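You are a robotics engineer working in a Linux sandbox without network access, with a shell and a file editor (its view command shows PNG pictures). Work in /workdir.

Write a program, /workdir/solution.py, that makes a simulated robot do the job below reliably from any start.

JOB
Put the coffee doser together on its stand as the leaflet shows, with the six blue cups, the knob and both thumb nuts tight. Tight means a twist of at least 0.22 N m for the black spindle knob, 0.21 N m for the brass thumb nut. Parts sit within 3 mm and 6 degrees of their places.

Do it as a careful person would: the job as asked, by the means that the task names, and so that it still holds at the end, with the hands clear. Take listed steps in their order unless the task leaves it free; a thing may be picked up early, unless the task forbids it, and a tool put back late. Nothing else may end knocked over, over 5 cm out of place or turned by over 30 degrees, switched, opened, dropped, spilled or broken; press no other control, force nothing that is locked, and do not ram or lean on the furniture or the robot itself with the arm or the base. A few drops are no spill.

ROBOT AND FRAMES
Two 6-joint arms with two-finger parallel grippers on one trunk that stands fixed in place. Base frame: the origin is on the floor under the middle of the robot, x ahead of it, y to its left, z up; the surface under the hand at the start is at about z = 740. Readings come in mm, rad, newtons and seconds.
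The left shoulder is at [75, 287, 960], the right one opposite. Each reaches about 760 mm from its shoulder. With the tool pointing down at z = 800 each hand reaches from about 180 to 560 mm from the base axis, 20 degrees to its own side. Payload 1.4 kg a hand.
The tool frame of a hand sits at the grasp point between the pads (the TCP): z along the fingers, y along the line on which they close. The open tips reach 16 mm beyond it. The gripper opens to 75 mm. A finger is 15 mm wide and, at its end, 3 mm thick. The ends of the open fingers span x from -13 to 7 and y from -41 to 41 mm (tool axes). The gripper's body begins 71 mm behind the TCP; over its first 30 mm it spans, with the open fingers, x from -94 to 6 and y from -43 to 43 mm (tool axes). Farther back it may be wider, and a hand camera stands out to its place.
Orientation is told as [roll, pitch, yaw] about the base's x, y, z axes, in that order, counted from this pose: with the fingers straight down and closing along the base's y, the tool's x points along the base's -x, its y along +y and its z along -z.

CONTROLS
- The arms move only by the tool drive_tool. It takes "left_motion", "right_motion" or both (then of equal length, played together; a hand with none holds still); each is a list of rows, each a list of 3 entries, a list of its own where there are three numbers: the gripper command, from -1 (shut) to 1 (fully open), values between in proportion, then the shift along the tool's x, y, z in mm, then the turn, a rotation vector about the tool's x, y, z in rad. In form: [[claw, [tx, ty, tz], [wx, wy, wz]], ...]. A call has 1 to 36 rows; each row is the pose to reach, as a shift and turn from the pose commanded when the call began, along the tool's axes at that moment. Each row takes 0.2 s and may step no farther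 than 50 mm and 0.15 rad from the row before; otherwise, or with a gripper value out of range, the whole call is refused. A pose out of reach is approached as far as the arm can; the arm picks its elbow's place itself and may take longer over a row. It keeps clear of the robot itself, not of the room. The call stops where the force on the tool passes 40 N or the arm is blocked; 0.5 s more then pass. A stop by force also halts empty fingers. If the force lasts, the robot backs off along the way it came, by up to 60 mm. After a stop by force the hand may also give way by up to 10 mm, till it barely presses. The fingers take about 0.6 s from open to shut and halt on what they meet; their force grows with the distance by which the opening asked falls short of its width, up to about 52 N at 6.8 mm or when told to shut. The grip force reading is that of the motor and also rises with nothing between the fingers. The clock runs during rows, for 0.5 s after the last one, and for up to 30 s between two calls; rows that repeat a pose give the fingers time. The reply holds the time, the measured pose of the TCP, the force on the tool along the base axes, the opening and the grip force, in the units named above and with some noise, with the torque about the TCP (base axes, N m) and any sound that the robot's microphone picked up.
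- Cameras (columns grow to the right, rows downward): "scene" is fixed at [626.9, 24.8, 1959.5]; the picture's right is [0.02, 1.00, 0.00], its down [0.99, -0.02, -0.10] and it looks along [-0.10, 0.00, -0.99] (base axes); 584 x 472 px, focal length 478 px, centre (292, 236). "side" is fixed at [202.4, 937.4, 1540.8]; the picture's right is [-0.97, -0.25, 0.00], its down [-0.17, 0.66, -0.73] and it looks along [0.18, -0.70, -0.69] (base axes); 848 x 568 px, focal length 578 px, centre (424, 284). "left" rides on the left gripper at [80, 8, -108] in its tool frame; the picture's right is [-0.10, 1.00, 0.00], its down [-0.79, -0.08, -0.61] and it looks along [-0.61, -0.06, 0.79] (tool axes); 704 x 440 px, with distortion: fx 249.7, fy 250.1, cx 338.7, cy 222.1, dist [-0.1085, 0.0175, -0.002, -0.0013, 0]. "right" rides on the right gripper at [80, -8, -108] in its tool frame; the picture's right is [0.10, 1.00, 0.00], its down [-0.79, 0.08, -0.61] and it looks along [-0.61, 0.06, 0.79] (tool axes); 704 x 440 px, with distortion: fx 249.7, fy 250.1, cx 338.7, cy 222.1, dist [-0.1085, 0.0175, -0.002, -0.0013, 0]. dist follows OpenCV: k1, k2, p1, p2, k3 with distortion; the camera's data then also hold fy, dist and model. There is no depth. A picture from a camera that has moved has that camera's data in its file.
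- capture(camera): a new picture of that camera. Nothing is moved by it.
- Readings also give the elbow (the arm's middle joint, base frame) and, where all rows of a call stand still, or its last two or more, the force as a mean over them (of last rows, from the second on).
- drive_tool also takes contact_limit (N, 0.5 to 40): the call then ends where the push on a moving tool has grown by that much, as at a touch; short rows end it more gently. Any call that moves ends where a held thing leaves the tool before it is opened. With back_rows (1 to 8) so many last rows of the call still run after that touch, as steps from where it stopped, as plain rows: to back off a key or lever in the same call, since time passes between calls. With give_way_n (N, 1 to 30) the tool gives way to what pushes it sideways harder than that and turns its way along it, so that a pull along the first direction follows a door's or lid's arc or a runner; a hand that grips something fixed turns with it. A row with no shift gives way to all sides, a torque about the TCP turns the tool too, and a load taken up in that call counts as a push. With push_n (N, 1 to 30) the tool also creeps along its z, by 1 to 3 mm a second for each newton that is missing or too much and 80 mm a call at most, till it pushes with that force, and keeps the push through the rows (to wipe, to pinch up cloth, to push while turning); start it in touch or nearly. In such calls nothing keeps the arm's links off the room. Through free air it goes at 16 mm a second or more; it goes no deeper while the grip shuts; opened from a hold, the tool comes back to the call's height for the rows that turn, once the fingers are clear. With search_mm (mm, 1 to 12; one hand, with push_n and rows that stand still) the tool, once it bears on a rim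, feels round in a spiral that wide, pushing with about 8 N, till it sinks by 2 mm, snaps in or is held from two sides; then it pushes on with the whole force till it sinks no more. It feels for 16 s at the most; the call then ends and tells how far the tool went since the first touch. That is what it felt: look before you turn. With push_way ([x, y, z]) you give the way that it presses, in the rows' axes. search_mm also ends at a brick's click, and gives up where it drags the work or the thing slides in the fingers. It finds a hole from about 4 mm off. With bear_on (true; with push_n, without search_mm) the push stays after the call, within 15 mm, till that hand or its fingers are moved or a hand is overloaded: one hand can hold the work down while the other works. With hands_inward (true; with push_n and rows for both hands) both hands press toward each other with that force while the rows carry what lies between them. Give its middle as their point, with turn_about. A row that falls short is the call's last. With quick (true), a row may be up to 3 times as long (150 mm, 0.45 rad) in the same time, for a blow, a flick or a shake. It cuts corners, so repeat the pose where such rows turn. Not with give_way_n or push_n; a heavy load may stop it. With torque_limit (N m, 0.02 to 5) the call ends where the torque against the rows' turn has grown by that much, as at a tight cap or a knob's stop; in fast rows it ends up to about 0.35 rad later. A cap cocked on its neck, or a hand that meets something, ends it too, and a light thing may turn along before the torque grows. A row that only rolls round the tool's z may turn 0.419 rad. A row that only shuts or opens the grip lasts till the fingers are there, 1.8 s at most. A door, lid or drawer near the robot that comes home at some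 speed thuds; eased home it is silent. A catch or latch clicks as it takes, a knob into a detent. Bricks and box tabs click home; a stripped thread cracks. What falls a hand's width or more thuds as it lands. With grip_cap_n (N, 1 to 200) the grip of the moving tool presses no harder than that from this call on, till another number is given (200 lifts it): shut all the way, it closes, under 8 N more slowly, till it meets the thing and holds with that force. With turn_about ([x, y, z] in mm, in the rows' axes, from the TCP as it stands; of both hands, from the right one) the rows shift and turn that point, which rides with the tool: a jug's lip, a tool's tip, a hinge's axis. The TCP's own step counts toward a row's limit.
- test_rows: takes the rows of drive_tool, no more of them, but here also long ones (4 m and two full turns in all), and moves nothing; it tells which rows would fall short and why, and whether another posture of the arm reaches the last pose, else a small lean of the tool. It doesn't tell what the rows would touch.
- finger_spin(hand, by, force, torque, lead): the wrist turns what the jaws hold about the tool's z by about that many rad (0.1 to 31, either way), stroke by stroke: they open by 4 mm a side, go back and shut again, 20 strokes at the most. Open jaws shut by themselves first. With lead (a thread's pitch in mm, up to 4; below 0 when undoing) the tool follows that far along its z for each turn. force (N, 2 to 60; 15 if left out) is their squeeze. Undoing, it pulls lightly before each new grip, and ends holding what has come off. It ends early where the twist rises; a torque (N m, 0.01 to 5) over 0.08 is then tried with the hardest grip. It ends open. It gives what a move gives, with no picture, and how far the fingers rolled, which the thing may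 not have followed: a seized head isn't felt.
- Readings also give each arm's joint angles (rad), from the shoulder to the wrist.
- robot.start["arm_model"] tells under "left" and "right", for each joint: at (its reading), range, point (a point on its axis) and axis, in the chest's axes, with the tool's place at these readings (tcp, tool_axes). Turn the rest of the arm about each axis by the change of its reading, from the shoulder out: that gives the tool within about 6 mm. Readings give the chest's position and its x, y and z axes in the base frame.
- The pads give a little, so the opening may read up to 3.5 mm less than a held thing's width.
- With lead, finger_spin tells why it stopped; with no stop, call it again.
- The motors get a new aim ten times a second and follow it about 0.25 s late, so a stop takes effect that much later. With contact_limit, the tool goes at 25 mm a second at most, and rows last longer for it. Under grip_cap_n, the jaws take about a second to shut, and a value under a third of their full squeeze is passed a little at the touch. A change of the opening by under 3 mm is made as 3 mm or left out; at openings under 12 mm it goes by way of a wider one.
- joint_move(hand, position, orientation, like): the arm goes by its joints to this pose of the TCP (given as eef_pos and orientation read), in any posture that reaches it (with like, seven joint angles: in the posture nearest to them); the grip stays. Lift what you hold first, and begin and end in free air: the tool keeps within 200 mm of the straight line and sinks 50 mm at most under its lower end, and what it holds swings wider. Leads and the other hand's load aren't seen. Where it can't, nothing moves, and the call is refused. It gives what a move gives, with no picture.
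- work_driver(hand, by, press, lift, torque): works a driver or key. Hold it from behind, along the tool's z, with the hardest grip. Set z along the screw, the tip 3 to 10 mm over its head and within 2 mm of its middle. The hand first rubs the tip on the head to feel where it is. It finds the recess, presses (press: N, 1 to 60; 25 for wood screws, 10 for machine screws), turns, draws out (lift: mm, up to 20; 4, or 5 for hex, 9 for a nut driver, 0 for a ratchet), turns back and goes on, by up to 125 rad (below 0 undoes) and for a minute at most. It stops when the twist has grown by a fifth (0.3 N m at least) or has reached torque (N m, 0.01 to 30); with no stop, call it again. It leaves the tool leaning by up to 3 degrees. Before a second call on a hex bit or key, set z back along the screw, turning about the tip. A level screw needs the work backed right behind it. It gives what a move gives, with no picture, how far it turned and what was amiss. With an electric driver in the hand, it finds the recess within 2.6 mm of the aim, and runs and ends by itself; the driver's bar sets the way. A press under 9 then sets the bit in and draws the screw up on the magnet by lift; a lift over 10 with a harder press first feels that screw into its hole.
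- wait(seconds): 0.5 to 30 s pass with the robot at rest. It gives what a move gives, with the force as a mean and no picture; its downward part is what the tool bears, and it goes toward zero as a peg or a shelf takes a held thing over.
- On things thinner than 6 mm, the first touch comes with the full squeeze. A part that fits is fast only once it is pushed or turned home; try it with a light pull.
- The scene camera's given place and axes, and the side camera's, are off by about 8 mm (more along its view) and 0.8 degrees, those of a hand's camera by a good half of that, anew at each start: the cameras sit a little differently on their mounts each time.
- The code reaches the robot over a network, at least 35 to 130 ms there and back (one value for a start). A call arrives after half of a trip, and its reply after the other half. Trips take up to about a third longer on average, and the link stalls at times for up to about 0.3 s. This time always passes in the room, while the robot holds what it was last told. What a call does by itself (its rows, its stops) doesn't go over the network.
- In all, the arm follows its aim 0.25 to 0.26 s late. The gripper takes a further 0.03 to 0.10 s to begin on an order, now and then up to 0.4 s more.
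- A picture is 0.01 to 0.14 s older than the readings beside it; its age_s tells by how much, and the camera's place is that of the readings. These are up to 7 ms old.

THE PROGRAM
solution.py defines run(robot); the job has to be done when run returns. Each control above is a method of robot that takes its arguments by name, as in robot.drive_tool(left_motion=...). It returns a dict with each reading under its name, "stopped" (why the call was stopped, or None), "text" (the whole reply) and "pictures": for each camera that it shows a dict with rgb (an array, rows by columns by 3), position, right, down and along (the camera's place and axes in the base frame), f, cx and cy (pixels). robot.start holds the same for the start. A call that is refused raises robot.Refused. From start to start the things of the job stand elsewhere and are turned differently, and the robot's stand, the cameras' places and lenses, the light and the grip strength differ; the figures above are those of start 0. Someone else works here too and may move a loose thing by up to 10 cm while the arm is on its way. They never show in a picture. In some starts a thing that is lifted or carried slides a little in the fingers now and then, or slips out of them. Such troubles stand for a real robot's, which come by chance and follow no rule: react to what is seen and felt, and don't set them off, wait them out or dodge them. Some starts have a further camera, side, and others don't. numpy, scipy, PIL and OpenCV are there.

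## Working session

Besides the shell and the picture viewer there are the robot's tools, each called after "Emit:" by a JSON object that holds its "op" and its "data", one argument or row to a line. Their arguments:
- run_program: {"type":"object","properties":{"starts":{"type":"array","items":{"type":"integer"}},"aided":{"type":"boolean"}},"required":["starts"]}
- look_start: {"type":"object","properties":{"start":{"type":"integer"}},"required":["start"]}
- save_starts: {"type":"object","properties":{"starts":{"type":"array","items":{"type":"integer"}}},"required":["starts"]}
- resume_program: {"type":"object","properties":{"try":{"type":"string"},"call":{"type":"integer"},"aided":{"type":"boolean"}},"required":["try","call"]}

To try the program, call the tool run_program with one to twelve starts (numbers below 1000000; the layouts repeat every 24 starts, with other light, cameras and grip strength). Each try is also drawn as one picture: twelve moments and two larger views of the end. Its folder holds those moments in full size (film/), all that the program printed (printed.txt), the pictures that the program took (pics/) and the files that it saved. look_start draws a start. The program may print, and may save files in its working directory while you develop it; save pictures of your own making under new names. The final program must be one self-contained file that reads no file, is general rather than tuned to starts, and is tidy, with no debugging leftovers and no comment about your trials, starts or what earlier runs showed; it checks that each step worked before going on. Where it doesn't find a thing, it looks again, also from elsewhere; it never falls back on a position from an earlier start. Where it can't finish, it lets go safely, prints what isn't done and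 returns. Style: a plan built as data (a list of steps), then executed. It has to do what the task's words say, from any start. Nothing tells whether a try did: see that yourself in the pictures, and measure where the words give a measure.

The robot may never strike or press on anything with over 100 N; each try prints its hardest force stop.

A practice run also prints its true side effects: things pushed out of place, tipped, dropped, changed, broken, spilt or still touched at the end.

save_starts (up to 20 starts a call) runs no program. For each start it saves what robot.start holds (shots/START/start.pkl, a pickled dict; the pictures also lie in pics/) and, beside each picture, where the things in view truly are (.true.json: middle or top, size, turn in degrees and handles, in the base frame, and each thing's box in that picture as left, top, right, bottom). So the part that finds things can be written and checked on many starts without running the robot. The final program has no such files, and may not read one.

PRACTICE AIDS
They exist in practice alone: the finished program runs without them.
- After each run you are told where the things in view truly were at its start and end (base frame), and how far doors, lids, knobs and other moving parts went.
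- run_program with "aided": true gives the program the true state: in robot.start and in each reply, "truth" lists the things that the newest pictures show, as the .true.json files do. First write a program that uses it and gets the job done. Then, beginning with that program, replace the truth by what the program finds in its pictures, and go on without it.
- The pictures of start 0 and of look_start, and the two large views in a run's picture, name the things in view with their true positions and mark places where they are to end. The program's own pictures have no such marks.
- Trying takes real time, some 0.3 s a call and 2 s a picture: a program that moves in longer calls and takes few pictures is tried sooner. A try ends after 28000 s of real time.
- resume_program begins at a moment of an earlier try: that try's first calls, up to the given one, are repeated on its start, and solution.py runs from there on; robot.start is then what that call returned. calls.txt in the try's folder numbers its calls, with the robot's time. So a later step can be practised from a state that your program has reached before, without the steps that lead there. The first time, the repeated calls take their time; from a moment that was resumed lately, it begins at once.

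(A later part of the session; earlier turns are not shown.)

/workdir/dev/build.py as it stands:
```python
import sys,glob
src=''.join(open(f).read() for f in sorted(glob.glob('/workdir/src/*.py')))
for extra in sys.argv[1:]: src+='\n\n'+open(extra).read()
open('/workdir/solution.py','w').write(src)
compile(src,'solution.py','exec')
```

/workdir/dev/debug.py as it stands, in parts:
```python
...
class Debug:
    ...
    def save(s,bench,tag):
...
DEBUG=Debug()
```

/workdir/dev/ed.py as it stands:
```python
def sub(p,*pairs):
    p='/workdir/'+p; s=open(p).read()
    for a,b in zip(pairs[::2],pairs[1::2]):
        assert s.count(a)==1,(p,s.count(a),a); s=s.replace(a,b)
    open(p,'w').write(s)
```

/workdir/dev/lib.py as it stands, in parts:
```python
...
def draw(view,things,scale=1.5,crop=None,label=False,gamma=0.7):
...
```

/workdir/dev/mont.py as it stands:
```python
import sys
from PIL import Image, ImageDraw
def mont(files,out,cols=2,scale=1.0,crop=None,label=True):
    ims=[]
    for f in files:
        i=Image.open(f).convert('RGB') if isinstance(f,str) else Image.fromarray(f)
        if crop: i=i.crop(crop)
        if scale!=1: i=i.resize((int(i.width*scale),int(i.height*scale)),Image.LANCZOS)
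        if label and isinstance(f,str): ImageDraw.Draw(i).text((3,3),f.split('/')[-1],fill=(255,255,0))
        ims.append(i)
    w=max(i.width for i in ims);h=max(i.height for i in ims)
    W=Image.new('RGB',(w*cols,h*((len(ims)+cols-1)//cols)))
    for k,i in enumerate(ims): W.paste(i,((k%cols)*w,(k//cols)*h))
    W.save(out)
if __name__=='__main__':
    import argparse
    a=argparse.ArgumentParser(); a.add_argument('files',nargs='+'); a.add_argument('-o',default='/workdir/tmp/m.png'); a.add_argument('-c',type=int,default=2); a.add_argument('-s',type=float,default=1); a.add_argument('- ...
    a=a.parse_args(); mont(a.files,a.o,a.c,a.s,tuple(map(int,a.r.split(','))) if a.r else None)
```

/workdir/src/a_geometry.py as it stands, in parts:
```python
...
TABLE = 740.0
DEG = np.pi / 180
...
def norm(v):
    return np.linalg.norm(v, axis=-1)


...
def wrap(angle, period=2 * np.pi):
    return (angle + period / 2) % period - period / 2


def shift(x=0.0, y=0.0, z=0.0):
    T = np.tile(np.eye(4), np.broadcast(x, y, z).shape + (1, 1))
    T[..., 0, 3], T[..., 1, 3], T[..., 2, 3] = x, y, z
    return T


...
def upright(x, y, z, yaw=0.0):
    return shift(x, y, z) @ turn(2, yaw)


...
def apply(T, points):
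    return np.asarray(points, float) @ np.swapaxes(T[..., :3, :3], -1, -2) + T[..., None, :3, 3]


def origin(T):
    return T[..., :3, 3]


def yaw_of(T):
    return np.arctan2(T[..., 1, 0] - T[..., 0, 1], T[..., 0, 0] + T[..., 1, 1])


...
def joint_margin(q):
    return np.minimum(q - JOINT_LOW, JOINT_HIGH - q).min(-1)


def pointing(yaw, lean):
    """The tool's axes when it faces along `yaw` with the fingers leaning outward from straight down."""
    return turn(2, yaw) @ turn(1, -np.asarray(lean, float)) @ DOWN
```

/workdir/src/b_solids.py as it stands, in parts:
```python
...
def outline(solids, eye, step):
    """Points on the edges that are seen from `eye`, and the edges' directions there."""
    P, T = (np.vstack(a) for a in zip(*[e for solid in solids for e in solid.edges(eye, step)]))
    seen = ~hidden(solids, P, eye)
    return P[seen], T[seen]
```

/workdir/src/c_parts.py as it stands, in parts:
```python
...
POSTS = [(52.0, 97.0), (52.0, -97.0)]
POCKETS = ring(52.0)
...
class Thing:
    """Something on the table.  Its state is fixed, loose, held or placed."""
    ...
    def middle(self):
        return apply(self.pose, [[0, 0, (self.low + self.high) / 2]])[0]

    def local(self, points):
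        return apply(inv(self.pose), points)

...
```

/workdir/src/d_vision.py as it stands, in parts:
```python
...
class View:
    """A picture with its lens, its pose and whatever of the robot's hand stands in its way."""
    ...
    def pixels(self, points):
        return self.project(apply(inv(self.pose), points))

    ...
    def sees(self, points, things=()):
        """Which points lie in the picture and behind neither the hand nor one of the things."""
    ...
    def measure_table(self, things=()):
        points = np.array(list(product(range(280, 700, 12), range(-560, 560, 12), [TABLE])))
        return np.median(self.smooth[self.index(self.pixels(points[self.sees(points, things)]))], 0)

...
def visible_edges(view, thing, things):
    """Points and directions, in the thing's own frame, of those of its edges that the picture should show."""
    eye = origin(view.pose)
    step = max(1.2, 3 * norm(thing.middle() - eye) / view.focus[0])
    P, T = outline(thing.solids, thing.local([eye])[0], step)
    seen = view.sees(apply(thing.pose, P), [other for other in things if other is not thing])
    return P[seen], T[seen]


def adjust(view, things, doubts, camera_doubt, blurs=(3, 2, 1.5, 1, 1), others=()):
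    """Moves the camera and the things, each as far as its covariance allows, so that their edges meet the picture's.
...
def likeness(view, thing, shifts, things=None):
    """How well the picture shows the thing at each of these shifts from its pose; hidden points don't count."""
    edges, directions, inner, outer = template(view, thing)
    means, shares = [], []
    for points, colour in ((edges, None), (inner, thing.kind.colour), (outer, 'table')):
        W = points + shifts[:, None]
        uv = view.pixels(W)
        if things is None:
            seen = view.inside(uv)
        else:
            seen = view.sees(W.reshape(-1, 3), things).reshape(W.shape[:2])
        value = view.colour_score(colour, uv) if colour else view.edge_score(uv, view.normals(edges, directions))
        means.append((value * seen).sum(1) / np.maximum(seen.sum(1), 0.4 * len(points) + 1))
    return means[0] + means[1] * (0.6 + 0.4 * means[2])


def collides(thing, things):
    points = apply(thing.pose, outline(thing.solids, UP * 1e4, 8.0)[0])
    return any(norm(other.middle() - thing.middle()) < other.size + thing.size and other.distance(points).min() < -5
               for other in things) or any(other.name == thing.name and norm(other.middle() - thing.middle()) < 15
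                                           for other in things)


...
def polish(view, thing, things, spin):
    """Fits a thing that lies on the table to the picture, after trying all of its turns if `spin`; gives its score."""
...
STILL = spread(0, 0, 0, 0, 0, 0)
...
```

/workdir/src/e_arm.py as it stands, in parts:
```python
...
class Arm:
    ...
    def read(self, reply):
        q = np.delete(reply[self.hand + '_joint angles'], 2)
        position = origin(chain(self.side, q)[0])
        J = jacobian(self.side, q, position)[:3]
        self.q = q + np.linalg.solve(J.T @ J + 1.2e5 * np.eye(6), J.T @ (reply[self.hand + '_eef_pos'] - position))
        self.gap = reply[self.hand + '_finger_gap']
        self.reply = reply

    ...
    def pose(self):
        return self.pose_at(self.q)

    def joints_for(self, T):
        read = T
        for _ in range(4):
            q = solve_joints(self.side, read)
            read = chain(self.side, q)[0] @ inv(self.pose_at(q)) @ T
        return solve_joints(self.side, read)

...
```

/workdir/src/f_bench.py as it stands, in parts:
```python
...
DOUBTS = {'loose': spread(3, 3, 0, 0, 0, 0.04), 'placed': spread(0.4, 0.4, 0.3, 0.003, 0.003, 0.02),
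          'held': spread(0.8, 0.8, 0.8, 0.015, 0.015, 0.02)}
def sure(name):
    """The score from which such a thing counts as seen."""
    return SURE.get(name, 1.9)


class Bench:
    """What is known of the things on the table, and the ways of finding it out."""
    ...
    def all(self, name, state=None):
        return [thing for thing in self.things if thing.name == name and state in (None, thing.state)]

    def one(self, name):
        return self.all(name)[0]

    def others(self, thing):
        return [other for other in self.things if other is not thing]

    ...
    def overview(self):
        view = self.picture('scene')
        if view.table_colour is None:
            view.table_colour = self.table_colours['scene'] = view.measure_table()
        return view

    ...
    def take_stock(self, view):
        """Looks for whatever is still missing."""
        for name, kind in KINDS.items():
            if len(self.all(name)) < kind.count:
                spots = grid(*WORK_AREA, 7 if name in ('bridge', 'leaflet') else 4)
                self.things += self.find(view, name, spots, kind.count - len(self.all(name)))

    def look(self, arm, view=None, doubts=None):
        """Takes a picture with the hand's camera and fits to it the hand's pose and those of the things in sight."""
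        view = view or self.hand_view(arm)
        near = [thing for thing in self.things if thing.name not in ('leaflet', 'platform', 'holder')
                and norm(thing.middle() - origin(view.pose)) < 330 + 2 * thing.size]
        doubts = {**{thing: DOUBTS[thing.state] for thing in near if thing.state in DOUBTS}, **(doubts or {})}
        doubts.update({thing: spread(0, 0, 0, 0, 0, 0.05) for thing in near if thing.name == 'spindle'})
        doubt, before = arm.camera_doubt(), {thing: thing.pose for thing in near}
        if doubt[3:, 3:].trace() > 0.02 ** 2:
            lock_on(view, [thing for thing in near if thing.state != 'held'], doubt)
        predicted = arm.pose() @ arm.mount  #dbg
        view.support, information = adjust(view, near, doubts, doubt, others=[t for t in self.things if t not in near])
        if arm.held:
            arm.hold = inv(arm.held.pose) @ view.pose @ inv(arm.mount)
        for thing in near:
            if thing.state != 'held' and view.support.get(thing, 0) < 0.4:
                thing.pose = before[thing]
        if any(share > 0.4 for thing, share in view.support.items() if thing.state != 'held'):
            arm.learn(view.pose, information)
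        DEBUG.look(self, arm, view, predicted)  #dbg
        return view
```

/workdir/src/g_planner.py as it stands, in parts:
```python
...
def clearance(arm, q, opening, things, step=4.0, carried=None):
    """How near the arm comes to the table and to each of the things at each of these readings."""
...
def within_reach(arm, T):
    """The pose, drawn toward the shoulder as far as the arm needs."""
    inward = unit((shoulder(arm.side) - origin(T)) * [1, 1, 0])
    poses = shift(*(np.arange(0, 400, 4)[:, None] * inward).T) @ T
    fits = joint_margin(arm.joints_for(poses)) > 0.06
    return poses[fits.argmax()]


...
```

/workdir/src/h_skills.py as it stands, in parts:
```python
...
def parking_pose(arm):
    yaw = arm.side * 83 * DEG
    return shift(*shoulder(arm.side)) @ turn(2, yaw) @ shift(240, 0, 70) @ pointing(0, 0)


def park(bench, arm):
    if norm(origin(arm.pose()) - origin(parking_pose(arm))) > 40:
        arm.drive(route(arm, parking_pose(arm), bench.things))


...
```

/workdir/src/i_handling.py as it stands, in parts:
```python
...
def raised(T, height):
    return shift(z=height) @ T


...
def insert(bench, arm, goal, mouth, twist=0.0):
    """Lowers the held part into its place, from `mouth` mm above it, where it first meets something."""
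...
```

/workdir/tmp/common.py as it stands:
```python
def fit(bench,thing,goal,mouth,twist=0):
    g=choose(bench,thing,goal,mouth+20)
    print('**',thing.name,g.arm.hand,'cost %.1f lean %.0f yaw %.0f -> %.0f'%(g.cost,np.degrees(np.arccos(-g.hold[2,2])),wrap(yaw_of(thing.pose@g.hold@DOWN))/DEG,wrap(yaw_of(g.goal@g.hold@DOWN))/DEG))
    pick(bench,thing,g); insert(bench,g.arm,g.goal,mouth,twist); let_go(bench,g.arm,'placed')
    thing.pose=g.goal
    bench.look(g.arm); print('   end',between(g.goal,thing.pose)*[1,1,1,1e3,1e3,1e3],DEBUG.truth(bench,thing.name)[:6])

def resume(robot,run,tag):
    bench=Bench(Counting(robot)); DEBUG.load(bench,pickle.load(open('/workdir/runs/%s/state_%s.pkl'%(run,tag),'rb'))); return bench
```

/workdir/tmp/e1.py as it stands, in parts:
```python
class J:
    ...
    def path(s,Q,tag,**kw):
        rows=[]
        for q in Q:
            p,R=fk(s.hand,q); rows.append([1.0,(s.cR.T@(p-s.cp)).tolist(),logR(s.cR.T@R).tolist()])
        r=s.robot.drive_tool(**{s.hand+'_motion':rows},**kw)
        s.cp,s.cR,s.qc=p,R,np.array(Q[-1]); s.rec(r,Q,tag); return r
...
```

```bash
cd /workdir; ls runs/012_start0 runs/012_start0/pics | head -60; cat runs/012_start0/printed.txt | cut -c1-260
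```

```text
runs/012_start0:
calls.txt
drives.pkl
film
film.png
looks.pkl
pics
printed.txt
solution.py
state_cup0.pkl
state_cup1.pkl
state_cup2.pkl
state_cup5.pkl

runs/012_start0/pics:
118_left.json
118_left.png
120_left.json
120_left.png
124_left.json
124_left.png
127_left.json
127_left.png
131_left.json
131_left.png
133_left.json
133_left.png
144_left.json
144_left.png
146_left.json
146_left.png
150_left.json
150_left.png
153_left.json
153_left.png
156_left.json
156_left.png
159_left.json
159_left.png
166_left.json
166_left.png
169_left.json
169_left.png
172_left.json
172_left.png
175_left.json
175_left.png
179_left.json
179_left.png
181_left.json
181_left.png
191_left.json
191_left.png
194_left.json
194_left.png
197_left.json
197_left.png
200_left.json
200_left.png
203_left.json
** cup left cost 0.4 lean 23 yaw -40 -> -11
   look#95 l d [-0.  -0.2  0.1] [-0.3  2.8  0.9] sta0.69 pla0.74 rot0.69 cup0.08 spa0.77 spi0.41
   look#98 l d [-0.5  0.4  0.1] [ 1.   1.1 -1.4] sta0.72 pla0.67 rot0.66 cup0.16 nut0.78 spa0.82 spa0.79
   settle 0.9580378226746893 [ 0.7 -0.5 -0.8 -4.2 -3.9 -1.3]
   gap 0.0 37.1
   look#101 l d [-0.1 -0.2  0.5] [0.2 0.9 0.6] sta0.69 pla0.66 rot0.71 cup0.06 spa0.75 spa0.78
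   hold [-1.6  0.9  0.   4.9  4.8 -0.1]
   lag [ 0.1 -1.3 -2.8  5.6  1.7 -0.8] [-0.8, 0.8, -3.1] 0.0
   look#104 l d [-0.5 -0.9 -0.3] [-1.7 -0.7 -4.3] sta0.68 pla0.72 rot0.60 cup0.22 spi0.31
   look#106 l d [-0.2  0.2  0.3] [ 0.9 -1.9  0.8] sta0.67 pla0.75 rot0.61 cup0.22 spi0.36
   slid [  1.7   1.8   0.1 -10.1  11.3  -0.2]
   at [0.6 0.4 9.5] [ 7.5 -0.8  4.9] [0.7, -0.6, 0.7] 0.0
   at [0.2 0.5 0. ] [-1.1 -1.3 -2.6] [0.4, -0.8, 0.7] 0.0
   look#116 l d [-0.5 -0.2 -0.6] [2.6 1.8 1.5] sta0.68 pla0.75 rot0.63 cup0.20 spi0.39
   end [0. 0. 0. 0. 0. 0.] [([518.0, 155.0, 813.0], -91.0, 0), ([312.0, 225.0, 762.0], -46.0, 0), ([548.0, -260.0, 762.0], 94.0, 0), ([447.0, -153.0, 762.0], 161.0, 0), ([349.0, -3.0, 762.0], -54.0, 0), ([411.0, -82.0, 762.0], 4.0, 0)]
== state cup0 call 116 t 228.2
** cup left cost 0.6 lean 23 yaw -40 -> -32
   look#118 l d [ 0.5 -0.5  0.4] [ 1.1  2.4 -2.9] sta0.66 pla0.64 rot0.65 cup0.13 cup0.65 spi0.48
   look#121 l d [-0.8 -0.5 -0.5] [ 1.8 -2.  -1.1] sta0.68 pla0.72 rot0.72 cup0.34 cup0.61 nut0.67 nut0.69
   settle 0.42976149254918594 [-0.3  0.1 -1.6 -4.  10.9  3.8]
   gap 31.2 52.2
   look#124 l d [-0.2 -0.3 -0.5] [ 1.1  0.1 -0. ] sta0.69 pla0.73 rot0.72 cup0.37 cup0.58 nut0.68 nut0.70
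   hold [ -0.6   0.6   1.3   3.9 -19.7  -3.7]
   lag [ 1.3 -2.3 -7.5  1.8 -1.1  4.7] [-1.2, 0.5, -1.7] 31.2
   look#127 l d [-0.  -0.8  0.1] [ 1.  -1.7 -0.4] sta0.67 pla0.73 rot0.56 cup0.25 cup0.59 spi0.43
   look#129 l d [0.3 0.6 0. ] [ 1.5  0.2 -0.7] sta0.68 pla0.75 rot0.58 cup0.42 cup0.61 spi0.44
   slid [ 0.1 -0.1 -0.2 -1.7 -1.2  0. ]
   at [-0.2  0.4 11.7] [-2.7  2.8  1.8] [0.0, -0.2, 1.1] 31.2
   at [-0.2 -1.7  1.5] [-2.3 -0.7 -2.5] [0.1, -0.2, 1.8] 31.2
   at [ 0.3  0.4 -0.7] [-0.6 -2.5  1.7] [1.5, -0.8, 1.3] 31.2
   look#136 l d [-0.2 -0.5 -0.4] [-0.1  1.4 -0.1] sta0.66 pla0.72 rot0.66 cup0.16 cup0.67 spi0.40
   end [-0.4  0.4 -0.3 -1.6 -1.3  0. ] [([518.0, 155.0, 813.0], -91.0, 0), ([312.0, 225.0, 762.0], -46.0, 0), ([548.0, -260.0, 762.0], 94.0, 0), ([447.0, -153.0, 762.0], 161.0, 0), ([544.0, 200.0, 817.0], -46.0, 0), ([411.0, -82.0, 762.0], 4.0, 0)]
== state cup1 call 136 t 260.7
** cup left cost 0.5 lean 16 yaw -50 -> -32
   look#138 l d [-1.  -0.4 -0.1] [-2.1  3.6  0.4] sta0.63 pla0.72 rot0.45 cup0.66
   look#141 l d [-1.3 -1.1  0. ] [ 4.1 -4.3 -3.5] sta0.63 cup0.66 cup0.61 red0.63 red0.63
   settle 0.9141468405502445 [ 0.8 -0.6  0.9 -1.4  9.8 -1.1]
   gap 31.6 51.9
   look#144 l d [-0.4 -0.3 -0.4] [ 2.3 -0.4 -1.3] sta0.66 cup0.67 cup0.57 red0.59 red0.65
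   hold [ -0.8   1.1  -1.3  -1.5 -11.    1.5]
   lag [  1.1   0.9 -24.7  12.7  -0.7  -1.3] [-0.8, 0.5, -1.4] 31.6
   look#147 l d [ 0.1  0.3 -0. ] [-0.8  0.3  1.3] sta0.65 pla0.67 rot0.59 cup0.13 cup0.65 cup0.57 spi0.31
   look#149 l d [-0.3  1.2  0. ] [-0.8 -3.4  7.2] sta0.64 pla0.65 rot0.60 cup0.19 cup0.63 cup0.51 spi0.31
   slid [-0.1  0.2  0.1  6.4 -0.3  0. ]
   at [ 0.8 -0.4  8.7] [-6.2 -0.1 -4.2] [-1.8, 0.9, -0.7] 31.6
   at [ 0.3 -0.8 -0.3] [-0.7 -4.5  3.4] [0.7, 0.0, 1.0] 31.6
   look#159 l d [0.2 0.7 0. ] [-1.4  4.3 -0.9] sta0.66 pla0.69 rot0.63 cup0.07 cup0.66 cup0.65 spi0.30
   end [-0.2  0.3 -0.2 -0.9 -0.6 -0. ] [([518.0, 155.0, 813.0], -91.0, 0), ([312.0, 225.0, 762.0], -46.0, 0), ([548.0, -260.0, 762.0], 94.0, 0), ([447.0, -153.0, 762.0], 161.0, 0), ([544.0, 200.0, 817.0], -46.0, 0), ([543.0, 110.0, 817.0], 23.0, 0)]
== state cup5 call 159 t 295.7
** cup left cost 0.6 lean 30 yaw -50 -> -12
   look#161 l d [-0.1 -0.2 -0.8] [-1.4 -2.9 -1.8] cup0.65
   look#164 l d [-0.4 -0.6 -1.6] [-2.2 -2.3 -2.1] cup0.62 red0.60 red0.57
   settle 0.20173283290431337 [ 0.2  0.2  1.4 -2.1  5.1 -4.7]
   gap 32.0 51.3
   look#167 l d [ 0.1 -0.2 -1.1] [-1.7 -3.6 -0.2] cup0.62 red0.62 red0.59
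   hold [ -1.1   1.4  -1.1  -5.3 -12.5   4.8]
   lag [  2.6  -2.4 -20.3   3.   -0.3  -3.7] [-0.4, -0.6, -3.1] 32.0
   look#170 l d [-0.2 -0.4  0. ] [ 0.7 -0.3 -2.4] sta0.67 pla0.74 rot0.63 cup0.63 cup0.65 spi0.35
   look#172 l d [-0.   0.1 -0.5] [ 1.  -1.8  0.9] sta0.66 pla0.75 rot0.63 cup0.20 cup0.82 cup0.62 cup0.65
   slid [-0.5  0.8  0.4 -2.1  6.5  0.1]
   at [-0.5  0.1  9.8] [1.3 8.  0.5] [0.4, -1.3, 0.4] 32.0
   stuck [ 2.2 -1.2  5.4 -4.5 -2.1 -1.3]
   at [-0.5 -2.2 -1.1] [-5.9  9.6 -8.2] [1.9, -0.8, -0.4] 32.0
   look#180 l d [0.1 1.1 0.1] [0.3 2.5 2.2] sta0.68 pla0.76 rot0.66 cup0.23 cup0.71 cup0.68 cup0.67 spi0.38
   end [-0.6 -0.2 -0.4  0.3 -1.7 -0. ] [([518.0, 155.0, 813.0], -91.0, 0), ([312.0, 225.0, 762.0], -46.0, 0), ([548.0, -260.0, 762.0], 94.0, 0), ([492.0, 201.0, 817.0], -162.0, 0), ([544.0, 200.0, 817.0], -46.0, 0), ([543.0, 110.0, 817.0], 23.0, 0)]
== state cup2 call 180 t 333.6
** cup right cost 0.5 lean 30 yaw 10 -> 38
   route lacks -28.858661311008895
Traceback (most recent call last):
  File "solution.py", line 1342, in run
    fit(bench,cup,R@shift(*POCKETS[k]),8); DEBUG.save(bench,'cup%d'%k)
    ~~~^^^^^^^^^^^^^^^^^^^^^^^^^^^^^^^^^^
  File "solution.py", line 1328, in fit
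    pick(bench,thing,g); insert(bench,g.arm,g.goal,mouth,twist); let_go(bench,g.arm,'placed')
    ~~~~^^^^^^^^^^^^^^^
  File "solution.py", line 1205, in pick
    travel(bench, arm, within_reach(arm, raised(thing.pose @ grasp.hold, thing.high - grip.tip + 35)))
    ~~~~~~^^^^^^^^^^^^^^^^^^^^^^^^^^^^^^^^^^^^^^^^^^^^^^^^^^^^^^^^^^^^^^^^^^^^^^^^^^^^^^^^^^^^^^^^^^^^
  File "solution.py", line 1149, in travel
    park(bench, other)
    ~~~~^^^^^^^^^^^^^^
  File "solution.py", line 1143, in park
    arm.drive(route(arm, parking_pose(arm), bench.things))
              ~~~~~^^^^^^^^^^^^^^^^^^^^^^^^^^^^^^^^^^^^^^
  File "solution.py", line 1069, in route
    raise Trouble(f'the {arm.hand} arm has no free way')
<run_path>.Trouble: the left arm has no free way
```

View /workdir/start0/pics/000_scene.png

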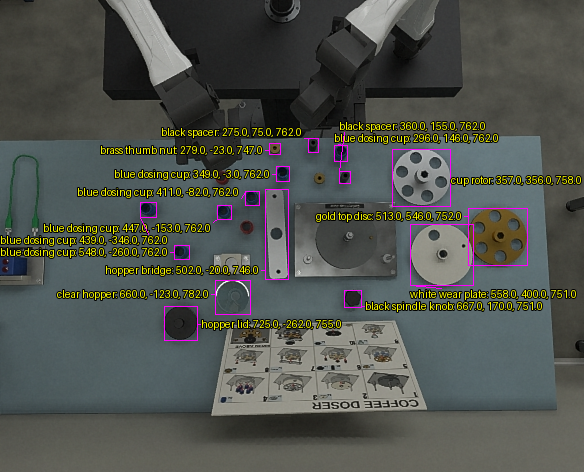

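View /workdir/start0/pics/000_side.png

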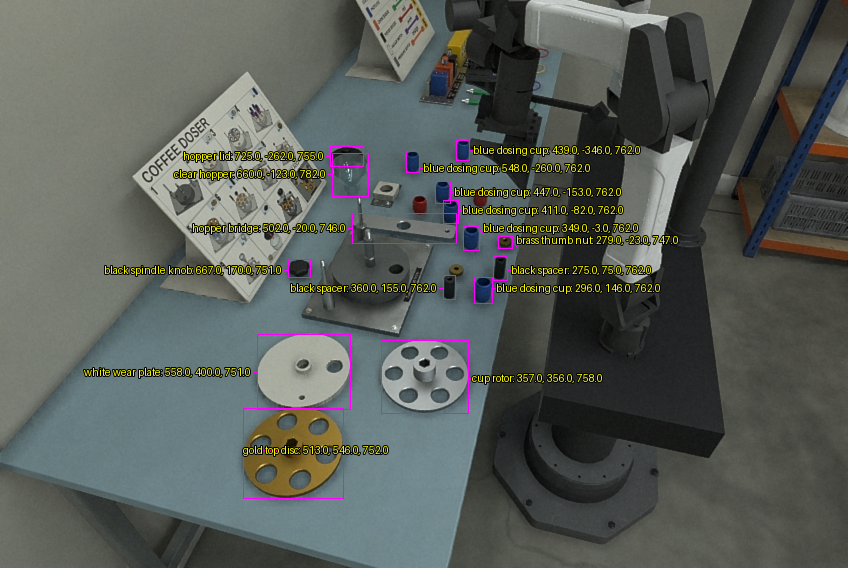

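```bash
cd /workdir; cat > tmp/off.py <<'E'
exec(open('/workdir/dev/lib.py').read())
exec(open('/workdir/dev/debug.py').read())
np.set_printoptions(precision=2,suppress=True,linewidth=190)
class Fake:
    def __init__(s,start=0): s.start=pickle.load(open(f'/workdir/shots/{start}/start.pkl','rb')); s.n=0
def load(run,tag):
    b=Bench(Fake()); DEBUG.load(b,pickle.load(open(glob.glob('/workdir/runs/%s*/state_%s.pkl'%(run,tag))[0],'rb'))); return b
E
cat > tmp/r1.py <<'E'
exec(open('/workdir/tmp/off.py').read())
b=load('012','cup2'); arm=b.arms[0]
print(origin(arm.pose()),arm.q,arm.opening,arm.gap)
g=parking_pose(arm); print(origin(g),arm.joints_for(g),joint_margin(arm.joints_for(g)))
for t in b.things: print(t.name,t.state,origin(t.pose),np.degrees(yaw_of(t.pose)))
gaps=clearance(arm,np.array([arm.q,arm.joints_for(g)]),arm.opening,b.things,8.0);print(gaps)
for h in (900,930,960,990,1020,1060,1100):
    T=arm.pose();P=within_reach(arm,shift(z=max(h-T[2,3],0))@T);print(h,origin(P),arm.joints_for(P),joint_margin(arm.joints_for(P)))
E
python3 tmp/r1.py
```

```text
[481.51 208.32 876.16] [0.21 0.45 1.73 0.48 1.54 0.  ] 42.8 42.9
[  89.25  538.21 1030.  ] [-1.39  0.03  1.59  1.56  1.57  0.06] -0.028858661311008893
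platform fixed [-9.23  7.86  0.  ] 0.0
stand fixed [510.78 161.43 740.  ] -0.6477221798715631
leaflet fixed [720.    71.18 740.  ] 0.5403941831053171
plate placed [510.27 161.76 785.1 ] -0.20365520892074337
disc loose [510.72 553.33 740.  ] 3.861520541953064
rotor placed [510.24 161.61 795.14] -1.7531132520431878
bridge loose [492.3  -13.61 740.  ] 2.076203996514665
lid loose [ 716.52 -259.25  740.  ] -0.0001168953629508787
holder fixed [ 567.83 -128.83  740.  ] -0.511131680015539
cup placed [562.85 161.4  794.87] 29.14727448548406
cup placed [537.52 206.02 794.48] 7.958769548587978
cup placed [485.83 207.1  794.58] 37.73837435944167
cup placed [535.47 116.14 794.69] 18.42741317378775
cup loose [ 536.73 -252.44  740.  ] -0.004978584902792379
cup loose [ 427.55 -340.81  740.  ] 0.00022487894318292916
red cup loose [476.99 -88.5  740.  ] 0.013766878870992583
red cup loose [ 348.16 -151.13  740.  ] 0.040097641484683456
knob loose [658.14 175.77 740.  ] -0.0031853771383160805
nut loose [352.16  99.44 740.  ] 0.018209219079182656
nut loose [269.72 -14.42 740.  ] -0.00660666895127002
spacer loose [352.92 163.1  740.  ] -0.0008468710927246665
spacer loose [267.05  83.93 740.  ] -0.009699037590043865
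hopper loose [ 652.65 -118.52  740.  ] 0.09593849598554233
spindle fixed [510.78 161.43 740.  ] 0.4140933592605534
[[121.5   20.    30.    20.    30.    30.    30.    30.    30.    30.    30.    30.    24.78  30.    30.    30.    30.    30.    30.    30.    30.    30.    30.    30.    25.15]
 [276.98  20.    30.    20.    30.    30.    30.    30.    30.    30.    30.    30.    30.    30.    30.    30.    30.    30.    30.    30.    30.    30.    30.    30.    30.  ]]
900 [481.51 208.32 900.  ] [ 0.21  0.42  1.68  0.56  1.54 -0.  ] 0.9723567715122192
930 [481.51 208.32 930.  ] [ 0.21  0.4   1.59  0.67  1.54 -0.  ] 0.8612030236190231
960 [481.51 208.32 960.  ] [ 0.21  0.38  1.49  0.79  1.54 -0.  ] 0.7469178827842049
990 [481.51 208.32 990.  ] [ 0.21  0.38  1.38  0.91  1.54 -0.  ] 0.6282343669839354
1020 [ 481.51  208.32 1020.  ] [ 0.21  0.4   1.24  1.03  1.55 -0.  ] 0.5026546067568487
1060 [ 481.51  208.32 1060.  ] [ 0.21  0.45  1.    1.22  1.55 -0.  ] 0.3148438370306257
1100 [ 477.6   209.17 1100.  ] [ 0.21  0.55  0.66  1.46  1.55 -0.  ] 0.07842679468178115
```

```bash
cd /workdir; cat >> tmp/off.py <<'E'
from PIL import Image
def views(run):
    d=glob.glob('/workdir/runs/%s*'%run)[0]
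    looks=pickle.load(open(d+'/looks.pkl','rb'))
    files={}
    for f in sorted(glob.glob(d+'/pics/*.json')):
        if 'true' in f: continue
        j=json.load(open(f)); files[tuple(np.round(j['position'],1))]=f[:-5]+'.png'
    for L in looks:
        f=files.get(tuple(np.round(L['pic']['position'],1)))
        if not f: continue
        v=View({**L['pic'],'rgb':np.array(Image.open(f).convert('RGB'))}); v.pose=L['pose']; v.mount=L['mount']; v.gap=L['gap']
        th=[]
        for n,p,s in L['things']:
            t=Thing(n,p);t.state=s;th.append(t)
        v.table_colour=v.measure_table(th); v.n=L['n']; v.L=L
        yield v,th
E
cat > tmp/r2.py <<'E'
exec(open('/workdir/tmp/off.py').read())
rng=np.random.default_rng(0)
rows=[]
tc=load('012','cup2').table_colours
for run in ('010','011','012'):
  for v,th in views(run):
    v.table_colour=tc[v.L['hand']]
    for t in th:
        if t.state!='loose' or norm(t.middle()-origin(v.pose))>330+2*t.size: continue
        full=len(outline(t.solids,t.local([origin(v.pose)])[0],max(1.2,3*norm(t.middle()-origin(v.pose))/250))[0])
        for fake in (0,1):
            p=t.pose
            if fake:
                a=rng.uniform(0,7); t.pose=shift(*(rng.uniform(25,70)*np.array([np.cos(a),np.sin(a)])))@p
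            n=len(visible_edges(v,t,th)[0])
            if n>0.4*full and not (fake and collides(t,[o for o in th if o is not t])):
                s=adjust(v,[t],{t:DOUBTS['loose']},STILL,others=[o for o in th if o is not t])[0].get(t,0)
                rows.append((t.name,fake or (run=='012' and t.name=='cup' and abs(p[0,3]-290)<10),s,likeness(v,t,np.zeros((1,3)),[o for o in th if o is not t])[0],n/full))
            t.pose=p
for name in sorted(set(r[0] for r in rows)):
    for fake in (0,1):
        a=np.array([r[2:] for r in rows if r[0]==name and r[1]==fake])
        if len(a): print(name,fake,len(a),'support',np.percentile(a[:,0],[0,10,50,90,100]),'like',np.percentile(a[:,1],[0,10,50,90,100]))
E
time python3 tmp/r2.py
```

```text
bridge 0 41 support [0.53 0.63 0.67 0.75 0.78] like [1.17 1.44 1.64 2.05 2.36]
bridge 1 38 support [0.05 0.1  0.24 0.37 0.44] like [0.04 0.18 0.46 0.81 1.02]
cup 0 47 support [0.3  0.58 0.64 0.68 0.71] like [0.74 1.74 1.97 2.17 2.32]
cup 1 52 support [0.06 0.07 0.14 0.26 0.45] like [-0.08 -0.02  0.13  0.62  0.89]
disc 0 6 support [0.69 0.69 0.72 0.73 0.74] like [1.68 1.69 1.76 1.81 1.82]
disc 1 7 support [0.11 0.12 0.19 0.31 0.33] like [0.17 0.29 0.56 0.64 0.69]
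hopper 0 16 support [0.41 0.45 0.52 0.57 0.58] like [0.89 1.22 1.52 1.69 1.72]
hopper 1 17 support [0.06 0.09 0.14 0.23 0.27] like [0.62 0.74 0.89 0.99 1.03]
knob 0 13 support [0.46 0.53 0.62 0.68 0.69] like [1.5  1.77 1.97 2.06 2.16]
knob 1 8 support [0.09 0.09 0.18 0.22 0.23] like [0.13 0.14 0.2  0.41 0.49]
nut 0 19 support [0.63 0.65 0.71 0.78 0.78] like [1.68 1.79 2.05 2.18 2.22]
nut 1 18 support [0.06 0.06 0.09 0.15 0.51] like [-0.1  -0.03  0.04  0.09  0.66]
plate 0 9 support [0.69 0.72 0.75 0.78 0.79] like [1.92 1.96 2.12 2.29 2.3 ]
plate 1 9 support [0.11 0.12 0.14 0.2  0.21] like [0.4  0.42 0.54 0.71 0.75]
red cup 0 35 support [0.55 0.57 0.63 0.67 0.72] like [1.4  1.82 2.05 2.16 2.22]
red cup 1 30 support [0.03 0.07 0.12 0.25 0.32] like [-0.08 -0.02  0.11  0.6   0.8 ]
rotor 0 9 support [0.59 0.59 0.66 0.7  0.72] like [1.54 1.54 1.68 2.   2.07]
rotor 1 9 support [0.08 0.1  0.14 0.19 0.22] like [0.28 0.31 0.39 0.6  0.75]
spacer 0 19 support [0.66 0.73 0.78 0.79 0.81] like [2.02 2.09 2.35 2.59 2.62]
spacer 1 19 support [0.07 0.09 0.19 0.25 0.3 ] like [0.03 0.07 0.36 0.71 1.16]
real	0m14.157s
user	0m14.205s
sys	0m0.108s
```

```bash
cd /workdir; cat > tmp/r3.py <<'E'
exec(open('/workdir/tmp/off.py').read())
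best={}
for run in ('010','011','012'):
  for v,th in views(run):
    for t in th:
        if t.name in('knob','nut','lid','hopper','spacer','bridge') and v.sees(t.middle()[None],[o for o in th if o is not t])[0]:
            d=norm(t.middle()-origin(v.pose))
            if d<best.get(t.name,(1e9,))[0]: best[t.name]=(d,v,t)
ims=[]
for n,(d,v,t) in best.items():
    u=v.pixels(t.middle()[None])[0]; r=max(1.3*t.size*250/d,20)
    im=cv2.getRectSubPix((255*(v.rgb/255)**0.6).astype(np.uint8),(int(2*r),int(2*r)),tuple(map(float,u)))
    ims.append(cv2.resize(im,(400,400),interpolation=cv2.INTER_CUBIC)); print(n,d)
Image.fromarray(np.vstack([np.hstack(ims[:3]),np.hstack(ims[3:6])])).save('/workdir/tmp/a.png')
E
python3 tmp/r3.py
```

```text
bridge 151.51389494738302
nut 135.088725794657
spacer 186.39789621548132
hopper 302.2425523526306
lid 421.1698423330019
knob 264.25997643337286
```

View /workdir/tmp/a.png

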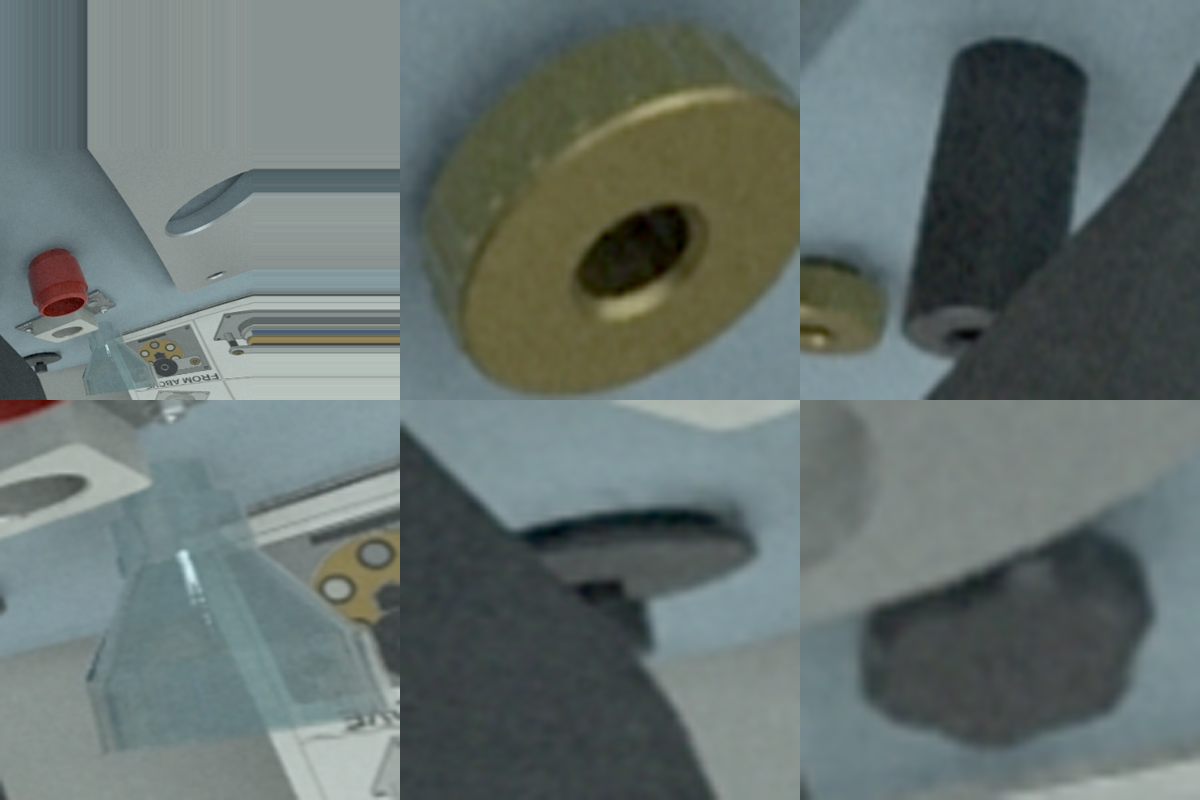

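```bash
cd /workdir; cat dev/ed.py; cat > tmp/p1.py <<'E'
import sys; sys.path.insert(0,'dev')
from ed import sub
sub('src/h_skills.py',"shift(240, 0, 70) @ pointing(0, 0)","shift(260, 0, 70) @ pointing(0, 12 * DEG)")
sub('src/f_bench.py','''    def look(self, arm''','''    def shows(self, view, thing):
        """Whether the picture shows the thing where it is thought to be; None if too little of it is in sight."""
        things = self.others(thing)
        if len(visible_edges(view, thing, things)[0]) < 0.35 * len(visible_edges(view, thing, None)[0]) + 4:
            return None
        support = adjust(view, [thing], {}, STILL, (1,), things)[0].get(thing, 0)
        return likeness(view, thing, np.zeros((1, 3)), things)[0] + 3 * support > 2.25

    def survey(self):
        """Forgets the loose things that the scene camera misses, and looks for them anew."""
        view = self.overview()
        for thing in [thing for thing in self.things if thing.state == 'loose']:
            probe = Thing(thing.name, thing.pose)
            if polish(view, probe, self.others(thing), False) < sure(thing.name) - 0.3:
                print('   gone', thing.name, origin(thing.pose))  #dbg
                self.things.remove(thing)
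        self.take_stock(view)

    def look(self, arm''')
sub('src/d_vision.py','''    """Points and directions, in the thing's own frame, of those of its edges that the picture should show."""''','''    """Points and directions, in the thing's own frame, of those of its edges that the picture should show.

    With `things` None, nothing hides them."""''','''    seen = view.sees(apply(thing.pose, P), [other''','''    if things is None:
        return P, T
    seen = view.sees(apply(thing.pose, P), [other''')
E
python3 tmp/p1.py
cat > tmp/e4.py <<'E'
def run(robot):
    bench=resume(robot,'012_start0','cup2')
    S=bench.one('stand').pose
    bench.things.remove(bench.all('cup','placed')[0])
    for a in bench.arms: park(bench,a)
    bench.survey()
    for k in (0,4,3):
        R=bench.one('rotor').pose; R=upright(*origin(R)[:2],TABLE+55,wrap(yaw_of(R),np.pi/3))
        cups=bench.all('cup','loose'); cup=min(cups,key=lambda c:norm(origin(c.pose)-origin(S)))
        fit(bench,cup,R@shift(*POCKETS[k]),8); DEBUG.save(bench,'cup%d'%k)
    fit(bench,bench.one('disc'),raised(R,36),38,4*DEG); DEBUG.save(bench,'disc')
    for post in POSTS:
        sp=bench.all('spacer','loose')[0]
        fit(bench,sp,S@shift(*post,58),70); DEBUG.save(bench,'spacer%d'%post[1])
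E
python3 dev/build.py dev/debug.py tmp/common.py tmp/e4.py
```

```text
def sub(p,*pairs):
    p='/workdir/'+p; s=open(p).read()
    for a,b in zip(pairs[::2],pairs[1::2]):
        assert s.count(a)==1,(p,s.count(a),a); s=s.replace(a,b)
    open(p,'w').write(s)
```

Emit:
{"op": "resume_program", "data": {
  "try": "012_start0",
  "call": 180,
  "aided": true
}}

```text
start 0: the program crashed; ended at 579 s after 129 calls; force stops 0; side effects: doser spacer is still touched; picture: runs/013_start0/film.png
truly, at the start (base frame, mm): white wear plate middle [558.0, 400.0, 751.0], turned -70.0 degrees; cup rotor middle [357.0, 356.0, 758.0], turned -76.0 degrees; blue dosing cup middle [296.0, 146.0, 762.0], turned -45.0 degrees; blue dosing cup middle [548.0, -260.0, 762.0], turned 94.0 degrees; blue dosing cup middle [447.0, -153.0, 762.0], turned 161.0 degrees; blue dosing cup middle [349.0, -3.0, 762.0], turned -54.0 degrees; blue dosing cup middle [411.0, -82.0, 762.0], turned 4.0 degrees; blue dosing cup middle [439.0, -346.0, 762.0], turned 157.0 degrees; gold top disc middle [513.0, 546.0, 752.0], turned -85.0 degrees; black spacer middle [360.0, 155.0, 762.0], turned 34.0 degrees; black spacer middle [275.0, 75.0, 762.0], turned -4.0 degrees; hopper bridge middle [502.0, -20.0, 746.0], turned 3.0 degrees; clear hopper middle [660.0, -123.0, 782.0], turned -93.0 degrees; hopper lid middle [725.0, -262.0, 755.0], turned -141.0 degrees; black spindle knob middle [667.0, 170.0, 751.0], turned -48.0 degrees; brass thumb nut middle [279.0, -23.0, 747.0], turned 128.0 degrees
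truly, at the end (base frame, mm): white wear plate middle [518.0, 155.0, 796.0], turned -90.0 degrees; cup rotor middle [518.0, 155.0, 813.0], turned -91.0 degrees; blue dosing cup middle [570.0, 155.0, 817.0], turned -37.0 degrees; blue dosing cup middle [491.0, 110.0, 817.0], turned 122.0 degrees; blue dosing cup middle [492.0, 201.0, 817.0], turned -161.0 degrees; blue dosing cup middle [544.0, 200.0, 817.0], turned -46.0 degrees; blue dosing cup middle [543.0, 110.0, 817.0], turned 21.0 degrees; blue dosing cup middle [466.0, 156.0, 817.0], turned -153.0 degrees; gold top disc middle [518.0, 155.0, 843.0], turned -150.0 degrees; black spacer middle [572.0, 255.0, 891.0], turned 43.0 degrees; black spacer middle [275.0, 75.0, 762.0], turned -4.0 degrees; hopper bridge middle [502.0, -20.0, 746.0], turned 3.0 degrees; clear hopper middle [660.0, -123.0, 782.0], turned -93.0 degrees; hopper lid middle [725.0, -262.0, 755.0], turned -141.0 degrees; black spindle knob middle [667.0, 170.0, 751.0], turned -48.0 degrees; brass thumb nut middle [279.0, -23.0, 747.0], turned 128.0 degrees
.76 cup0.76 cup0.74 cup0.73 cup0.79 spi0.55 cup0.77
   end [ 0.2  0.   0.5 -0.7  1.4 -0.2] [([518.0, 155.0, 843.0], -150.0, 0)]
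== state disc call 278 t 511.8
** spacer left cost 0.4 lean 23 yaw -20 -> -11
   look#280 l d [ 0.6  0.  -0.2] [-0.5  0.6  1. ] sta0.67 pla0.63 dis0.71 rot0.63 cup0.56 cup0.75 cup0.78 cup0.76 cup0.58 spa0.78
   look#283 l d [-0.  -0.6 -0.1] [ 2.2  0.3 -3.1] sta0.70 pla0.64 dis0.38 rot0.61 cup0.74 cup0.49 cup0.44 cup0.31 nut0.70 spa0.71
   settle 0.48881321197082234 [-0.2  0.3  0.8  4.7 10.   1.2]
   gap 20.7 52.0
   look#288 l d [-0.7  0.   0.2] [-0.3 -2.1  0.9] sta0.69 pla0.65 dis0.43 rot0.59 cup0.55 cup0.47 nut0.72 spa0.61
   hold [ 0.4  0.  -1.  -7.6 -1.1 -2.5]
   lag [-1.   1.7 -7.3  1.4 -0.6 -6. ] [-0.7, -0.8, -2.5] 20.7
   look#291 l d [ 0.1 -0.7 -0.2] [ 0.3 -0.  -3.7] sta0.59 pla0.69 dis0.72 rot0.71 cup0.77 cup0.78 cup0.74 cup0.69 cup0.77 spa0.70 spi0.52 cup0.77
   look#293 l d [ 0.2 -0.2  0.3] [-0.5 -0.1 -0.7] sta0.60 pla0.71 dis0.72 rot0.71 cup0.73 cup0.78 cup0.76 cup0.74 cup0.76 spa0.72 spi0.47 cup0.76
   slid [-0.2 -0.1  0.5  8.4  0.8  0. ]
   at [-1.1 -1.5 72.5] [-11.9   2.4  -5.4] [-5.2, 1.2, -1.6] 20.7
   stuck [  2.6   0.   69.8  -1.7 -18.1   0.3]
   at [ 0.8  1.2 70.2] [ 2.4 -6.9 -1.7] [2.8, -0.2, 1.8] 20.7
   stuck [  1.7   0.3  69.9   1.6 -16.8  -3.3]
   at [ 0.8  0.  70.1] [-0.3 -7.5  3.2] [2.4, -0.1, 3.2] 20.7
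   stuck [  0.9  -0.3  69.6  -2.1 -15.6   0.5]
   at [-0.2 -0.2 70.4] [-2.7  0.  -2.9] [3.4, -0.1, 2.9] 20.7
   stuck [  0.5  -0.2  69.9  -0.8 -11.5   2.6]
   at [ 1.1  0.5 70.4] [ 1.  -4.8  2. ] [3.9, -0.2, 3.4] 20.7
   stuck [  1.4   0.1  70.   -2.4 -20.6   1.2]
   at [ 2.1  0.2 70.4] [-7.6 -8.8  0.5] [2.9, 0.6, 2.1] 20.7
   stuck [  2.5   0.   70.   -7.5 -12.3   3.3]
Traceback (most recent call last):
  File "solution.py", line 1371, in run
    fit(bench,sp,S@shift(*post,58),70); DEBUG.save(bench,'spacer%d'%post[1])
    ~~~^^^^^^^^^^^^^^^^^^^^^^^^^^^^^^^
  File "solution.py", line 1350, in fit
    pick(bench,thing,g); insert(bench,g.arm,g.goal,mouth,twist); let_go(bench,g.arm,'placed')
                         ~~~~~~^^^^^^^^^^^^^^^^^^^^^^^^^^^^^^^^
  File "solution.py", line 1282, in insert
    raise Trouble(f'the {thing.name} does not go in')
<run_path>.Trouble: the spacer does not go in
```

```bash
cd /workdir; grep -v "look#" runs/013_start0/printed.txt | cut -c1-200 | head -70; cat > tmp/v1.py <<'E'
exec(open('/workdir/tmp/off.py').read())
run=sys.argv[1]; want=[int(a) for a in sys.argv[2].split(',')]; sc=float(sys.argv[3]) if len(sys.argv)>3 else 1.2
crop=eval(sys.argv[4]) if len(sys.argv)>4 else None
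ims=[]
for v,th in views(run):
    if v.n in want: ims.append(draw(v,[t for t in th if t.name not in('platform','leaflet')],sc,crop))
n=2 if len(ims)>1 else 1
while len(ims)%n: ims.append(0*ims[0])
Image.fromarray(np.vstack([np.hstack(ims[i:i+n]) for i in range(0,len(ims),n)])).save('/workdir/tmp/a.png')
E
python3 tmp/v1.py 013 291,293 2.5 "(180,130,500,440)"
```

```text
   find cup [(np.float64(2.67), [305.7, 232.3, 740.0])]
** cup left cost 0.9 lean 23 yaw -30 -> -22
   settle 0.35691838946917004 [-0.  -0.4 -0.7  6.3  5.2  0.4]
   gap 31.2 52.5
   hold [ -0.6   0.5   0.8  -2.1 -12.9  -1.1]
   lag [ 2.4  3.2 -4.2 -2.6 -1.5 -4.5] [0.7, -0.1, -1.3] 31.2
   slid [ 0.6 -0.3  1.9 -4.6 -5.4 -0. ]
   at [-0.3 -0.7 11.2] [-0.3  5.   1.4] [3.2, -0.3, -0.5] 30.8
   at [ 1.  -0.3 -0.3] [-0.3 -9.  -2.4] [0.9, -0.4, 0.9] 30.8
   end [-0.1  0.3 -0.2 -1.2 -0.4 -0. ] [([518.0, 155.0, 813.0], -91.0, 0), ([570.0, 155.0, 817.0], -37.0, 0), ([548.0, -260.0, 762.0], 94.0, 0), ([492.0, 201.0, 817.0], -161.0, 0), ([544.0, 200.0, 817
== state cup0 call 207 t 378.3
** cup right cost 0.6 lean 30 yaw 10 -> 38
   settle 0.593265511079283 [ 0.4  0.5 -0.9  3.4  7.1  3.7]
   gap 31.6 52.4
   hold [ -1.3  -0.4   0.8   0.3 -18.3  -4. ]
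   lag [ 1.1 -7.8 -1.4 -4.3 -5.6  0.1] [-0.3, 0.9, -2.4] 31.6
   slid [ 0.1 -0.1  0.1 -1.6 -2.  -0. ]
   at [0.  0.2 9.8] [0.9 1.7 1. ] [-1.3, -2.2, -0.9] 31.6
   stuck [ 1.1  1.4  3.3  3.3 -5.5 -1.6]
   at [ 1.3 -0.8 -1.1] [ 0.  -0.2 -1.9] [4.0, 2.9, -0.1] 31.6
   end [-0.1 -0.2 -0.2  1.1 -0.3  0. ] [([518.0, 155.0, 813.0], -91.0, 0), ([570.0, 154.0, 817.0], -37.0, 0), ([491.0, 111.0, 817.0], 122.0, 0), ([492.0, 200.0, 817.0], -161.0, 0), ([544.0, 200.0, 817
== state cup4 call 229 t 423.9
** cup right cost 1.0 lean 35 yaw -10 -> 39
   settle 1.9417052225200444 [-1.1  1.3 -1.1  0.6 21.3  3.3]
   gap 31.2 52.0
   hold [  0.9  -0.2   0.8  -7.  -26.3  -3.4]
   lag [-2.1 -5.2  2.1 -3.  -2.1  0.5] [-0.6, -0.9, -3.2] 31.2
   slid [ 0.  -0.1 -0.   5.  -1.  -0. ]
   at [-0.1 -0.4 11.8] [-10.2  -3.9  -4.3] [1.9, 1.8, 0.7] 31.2
   at [ 2.8  0.4 -0. ] [ 8.4 -7.9 -3.9] [2.4, 2.2, 3.0] 31.2
   end [-0.3  0.5  0.1 -0.2 -0.5  0. ] [([518.0, 155.0, 813.0], -91.0, 0), ([570.0, 155.0, 817.0], -37.0, 0), ([491.0, 111.0, 817.0], 121.0, 0), ([492.0, 201.0, 817.0], -161.0, 0), ([544.0, 200.0, 817
== state cup3 call 251 t 460.0
** disc left cost 0.6 lean 23 yaw 44 -> -21
   settle 0.7980042984966967 [ 0.6 -0.5 -1.3  0.6 -1.6 -0.3]
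   gap 30.8 52.0
   hold [ 0.   0.1  1.1 -1.7  0.  -1.8]
   lag [ -3.  -24.2 -23.7 -10.8  -1.7  -2.9] [-0.9, -0.3, -4.9] 30.8
   slid [-0.  -0.  -0.1  0.7 -0.3  0. ]
   at [-0.7 -0.5 38.5] [ 0.3  0.7 -1.7] [0.4, -0.4, -2.9] 30.8
   at [-0.6 -0.2 28.6] [-3.7 -0.8 -1.1] [0.4, -0.5, -1.5] 30.8
   at [-0.3  0.4 19.1] [ 1.6 -0.1  4.3] [-0.2, 0.3, -1.1] 30.8
   at [ 0.3  0.7 10.9] [ 3.5  3.2 -4. ] [-1.1, -0.5, -0.9] 30.8
   at [-0.1 -0.   1.2] [ 3.4  0.6 -1.5] [1.0, 0.9, -0.5] 30.8
   end [ 0.2  0.   0.5 -0.7  1.4 -0.2] [([518.0, 155.0, 843.0], -150.0, 0)]
== state disc call 278 t 511.8
** spacer left cost 0.4 lean 23 yaw -20 -> -11
   settle 0.48881321197082234 [-0.2  0.3  0.8  4.7 10.   1.2]
   gap 20.7 52.0
   hold [ 0.4  0.  -1.  -7.6 -1.1 -2.5]
   lag [-1.   1.7 -7.3  1.4 -0.6 -6. ] [-0.7, -0.8, -2.5] 20.7
   slid [-0.2 -0.1  0.5  8.4  0.8  0. ]
   at [-1.1 -1.5 72.5] [-11.9   2.4  -5.4] [-5.2, 1.2, -1.6] 20.7
   stuck [  2.6   0.   69.8  -1.7 -18.1   0.3]
   at [ 0.8  1.2 70.2] [ 2.4 -6.9 -1.7] [2.8, -0.2, 1.8] 20.7
   stuck [  1.7   0.3  69.9   1.6 -16.8  -3.3]
   at [ 0.8  0.  70.1] [-0.3 -7.5  3.2] [2.4, -0.1, 3.2] 20.7
   stuck [  0.9  -0.3  69.6  -2.1 -15.6   0.5]
   at [-0.2 -0.2 70.4] [-2.7  0.  -2.9] [3.4, -0.1, 2.9] 20.7
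   stuck [  0.5  -0.2  69.9  -0.8 -11.5   2.6]
   at [ 1.1  0.5 70.4] [ 1.  -4.8  2. ] [3.9, -0.2, 3.4] 20.7
   stuck [  1.4   0.1  70.   -2.4 -20.6   1.2]
   at [ 2.1  0.2 70.4] [-7.6 -8.8  0.5] [2.9, 0.6, 2.1] 20.7
   stuck [  2.5   0.   70.   -7.5 -12.3   3.3]
Traceback (most recent call last):
  File "solution.py", line 1371, in run
    fit(bench,sp,S@shift(*post,58),70); DEBUG.save(bench,'spacer%d'%post[1])
```

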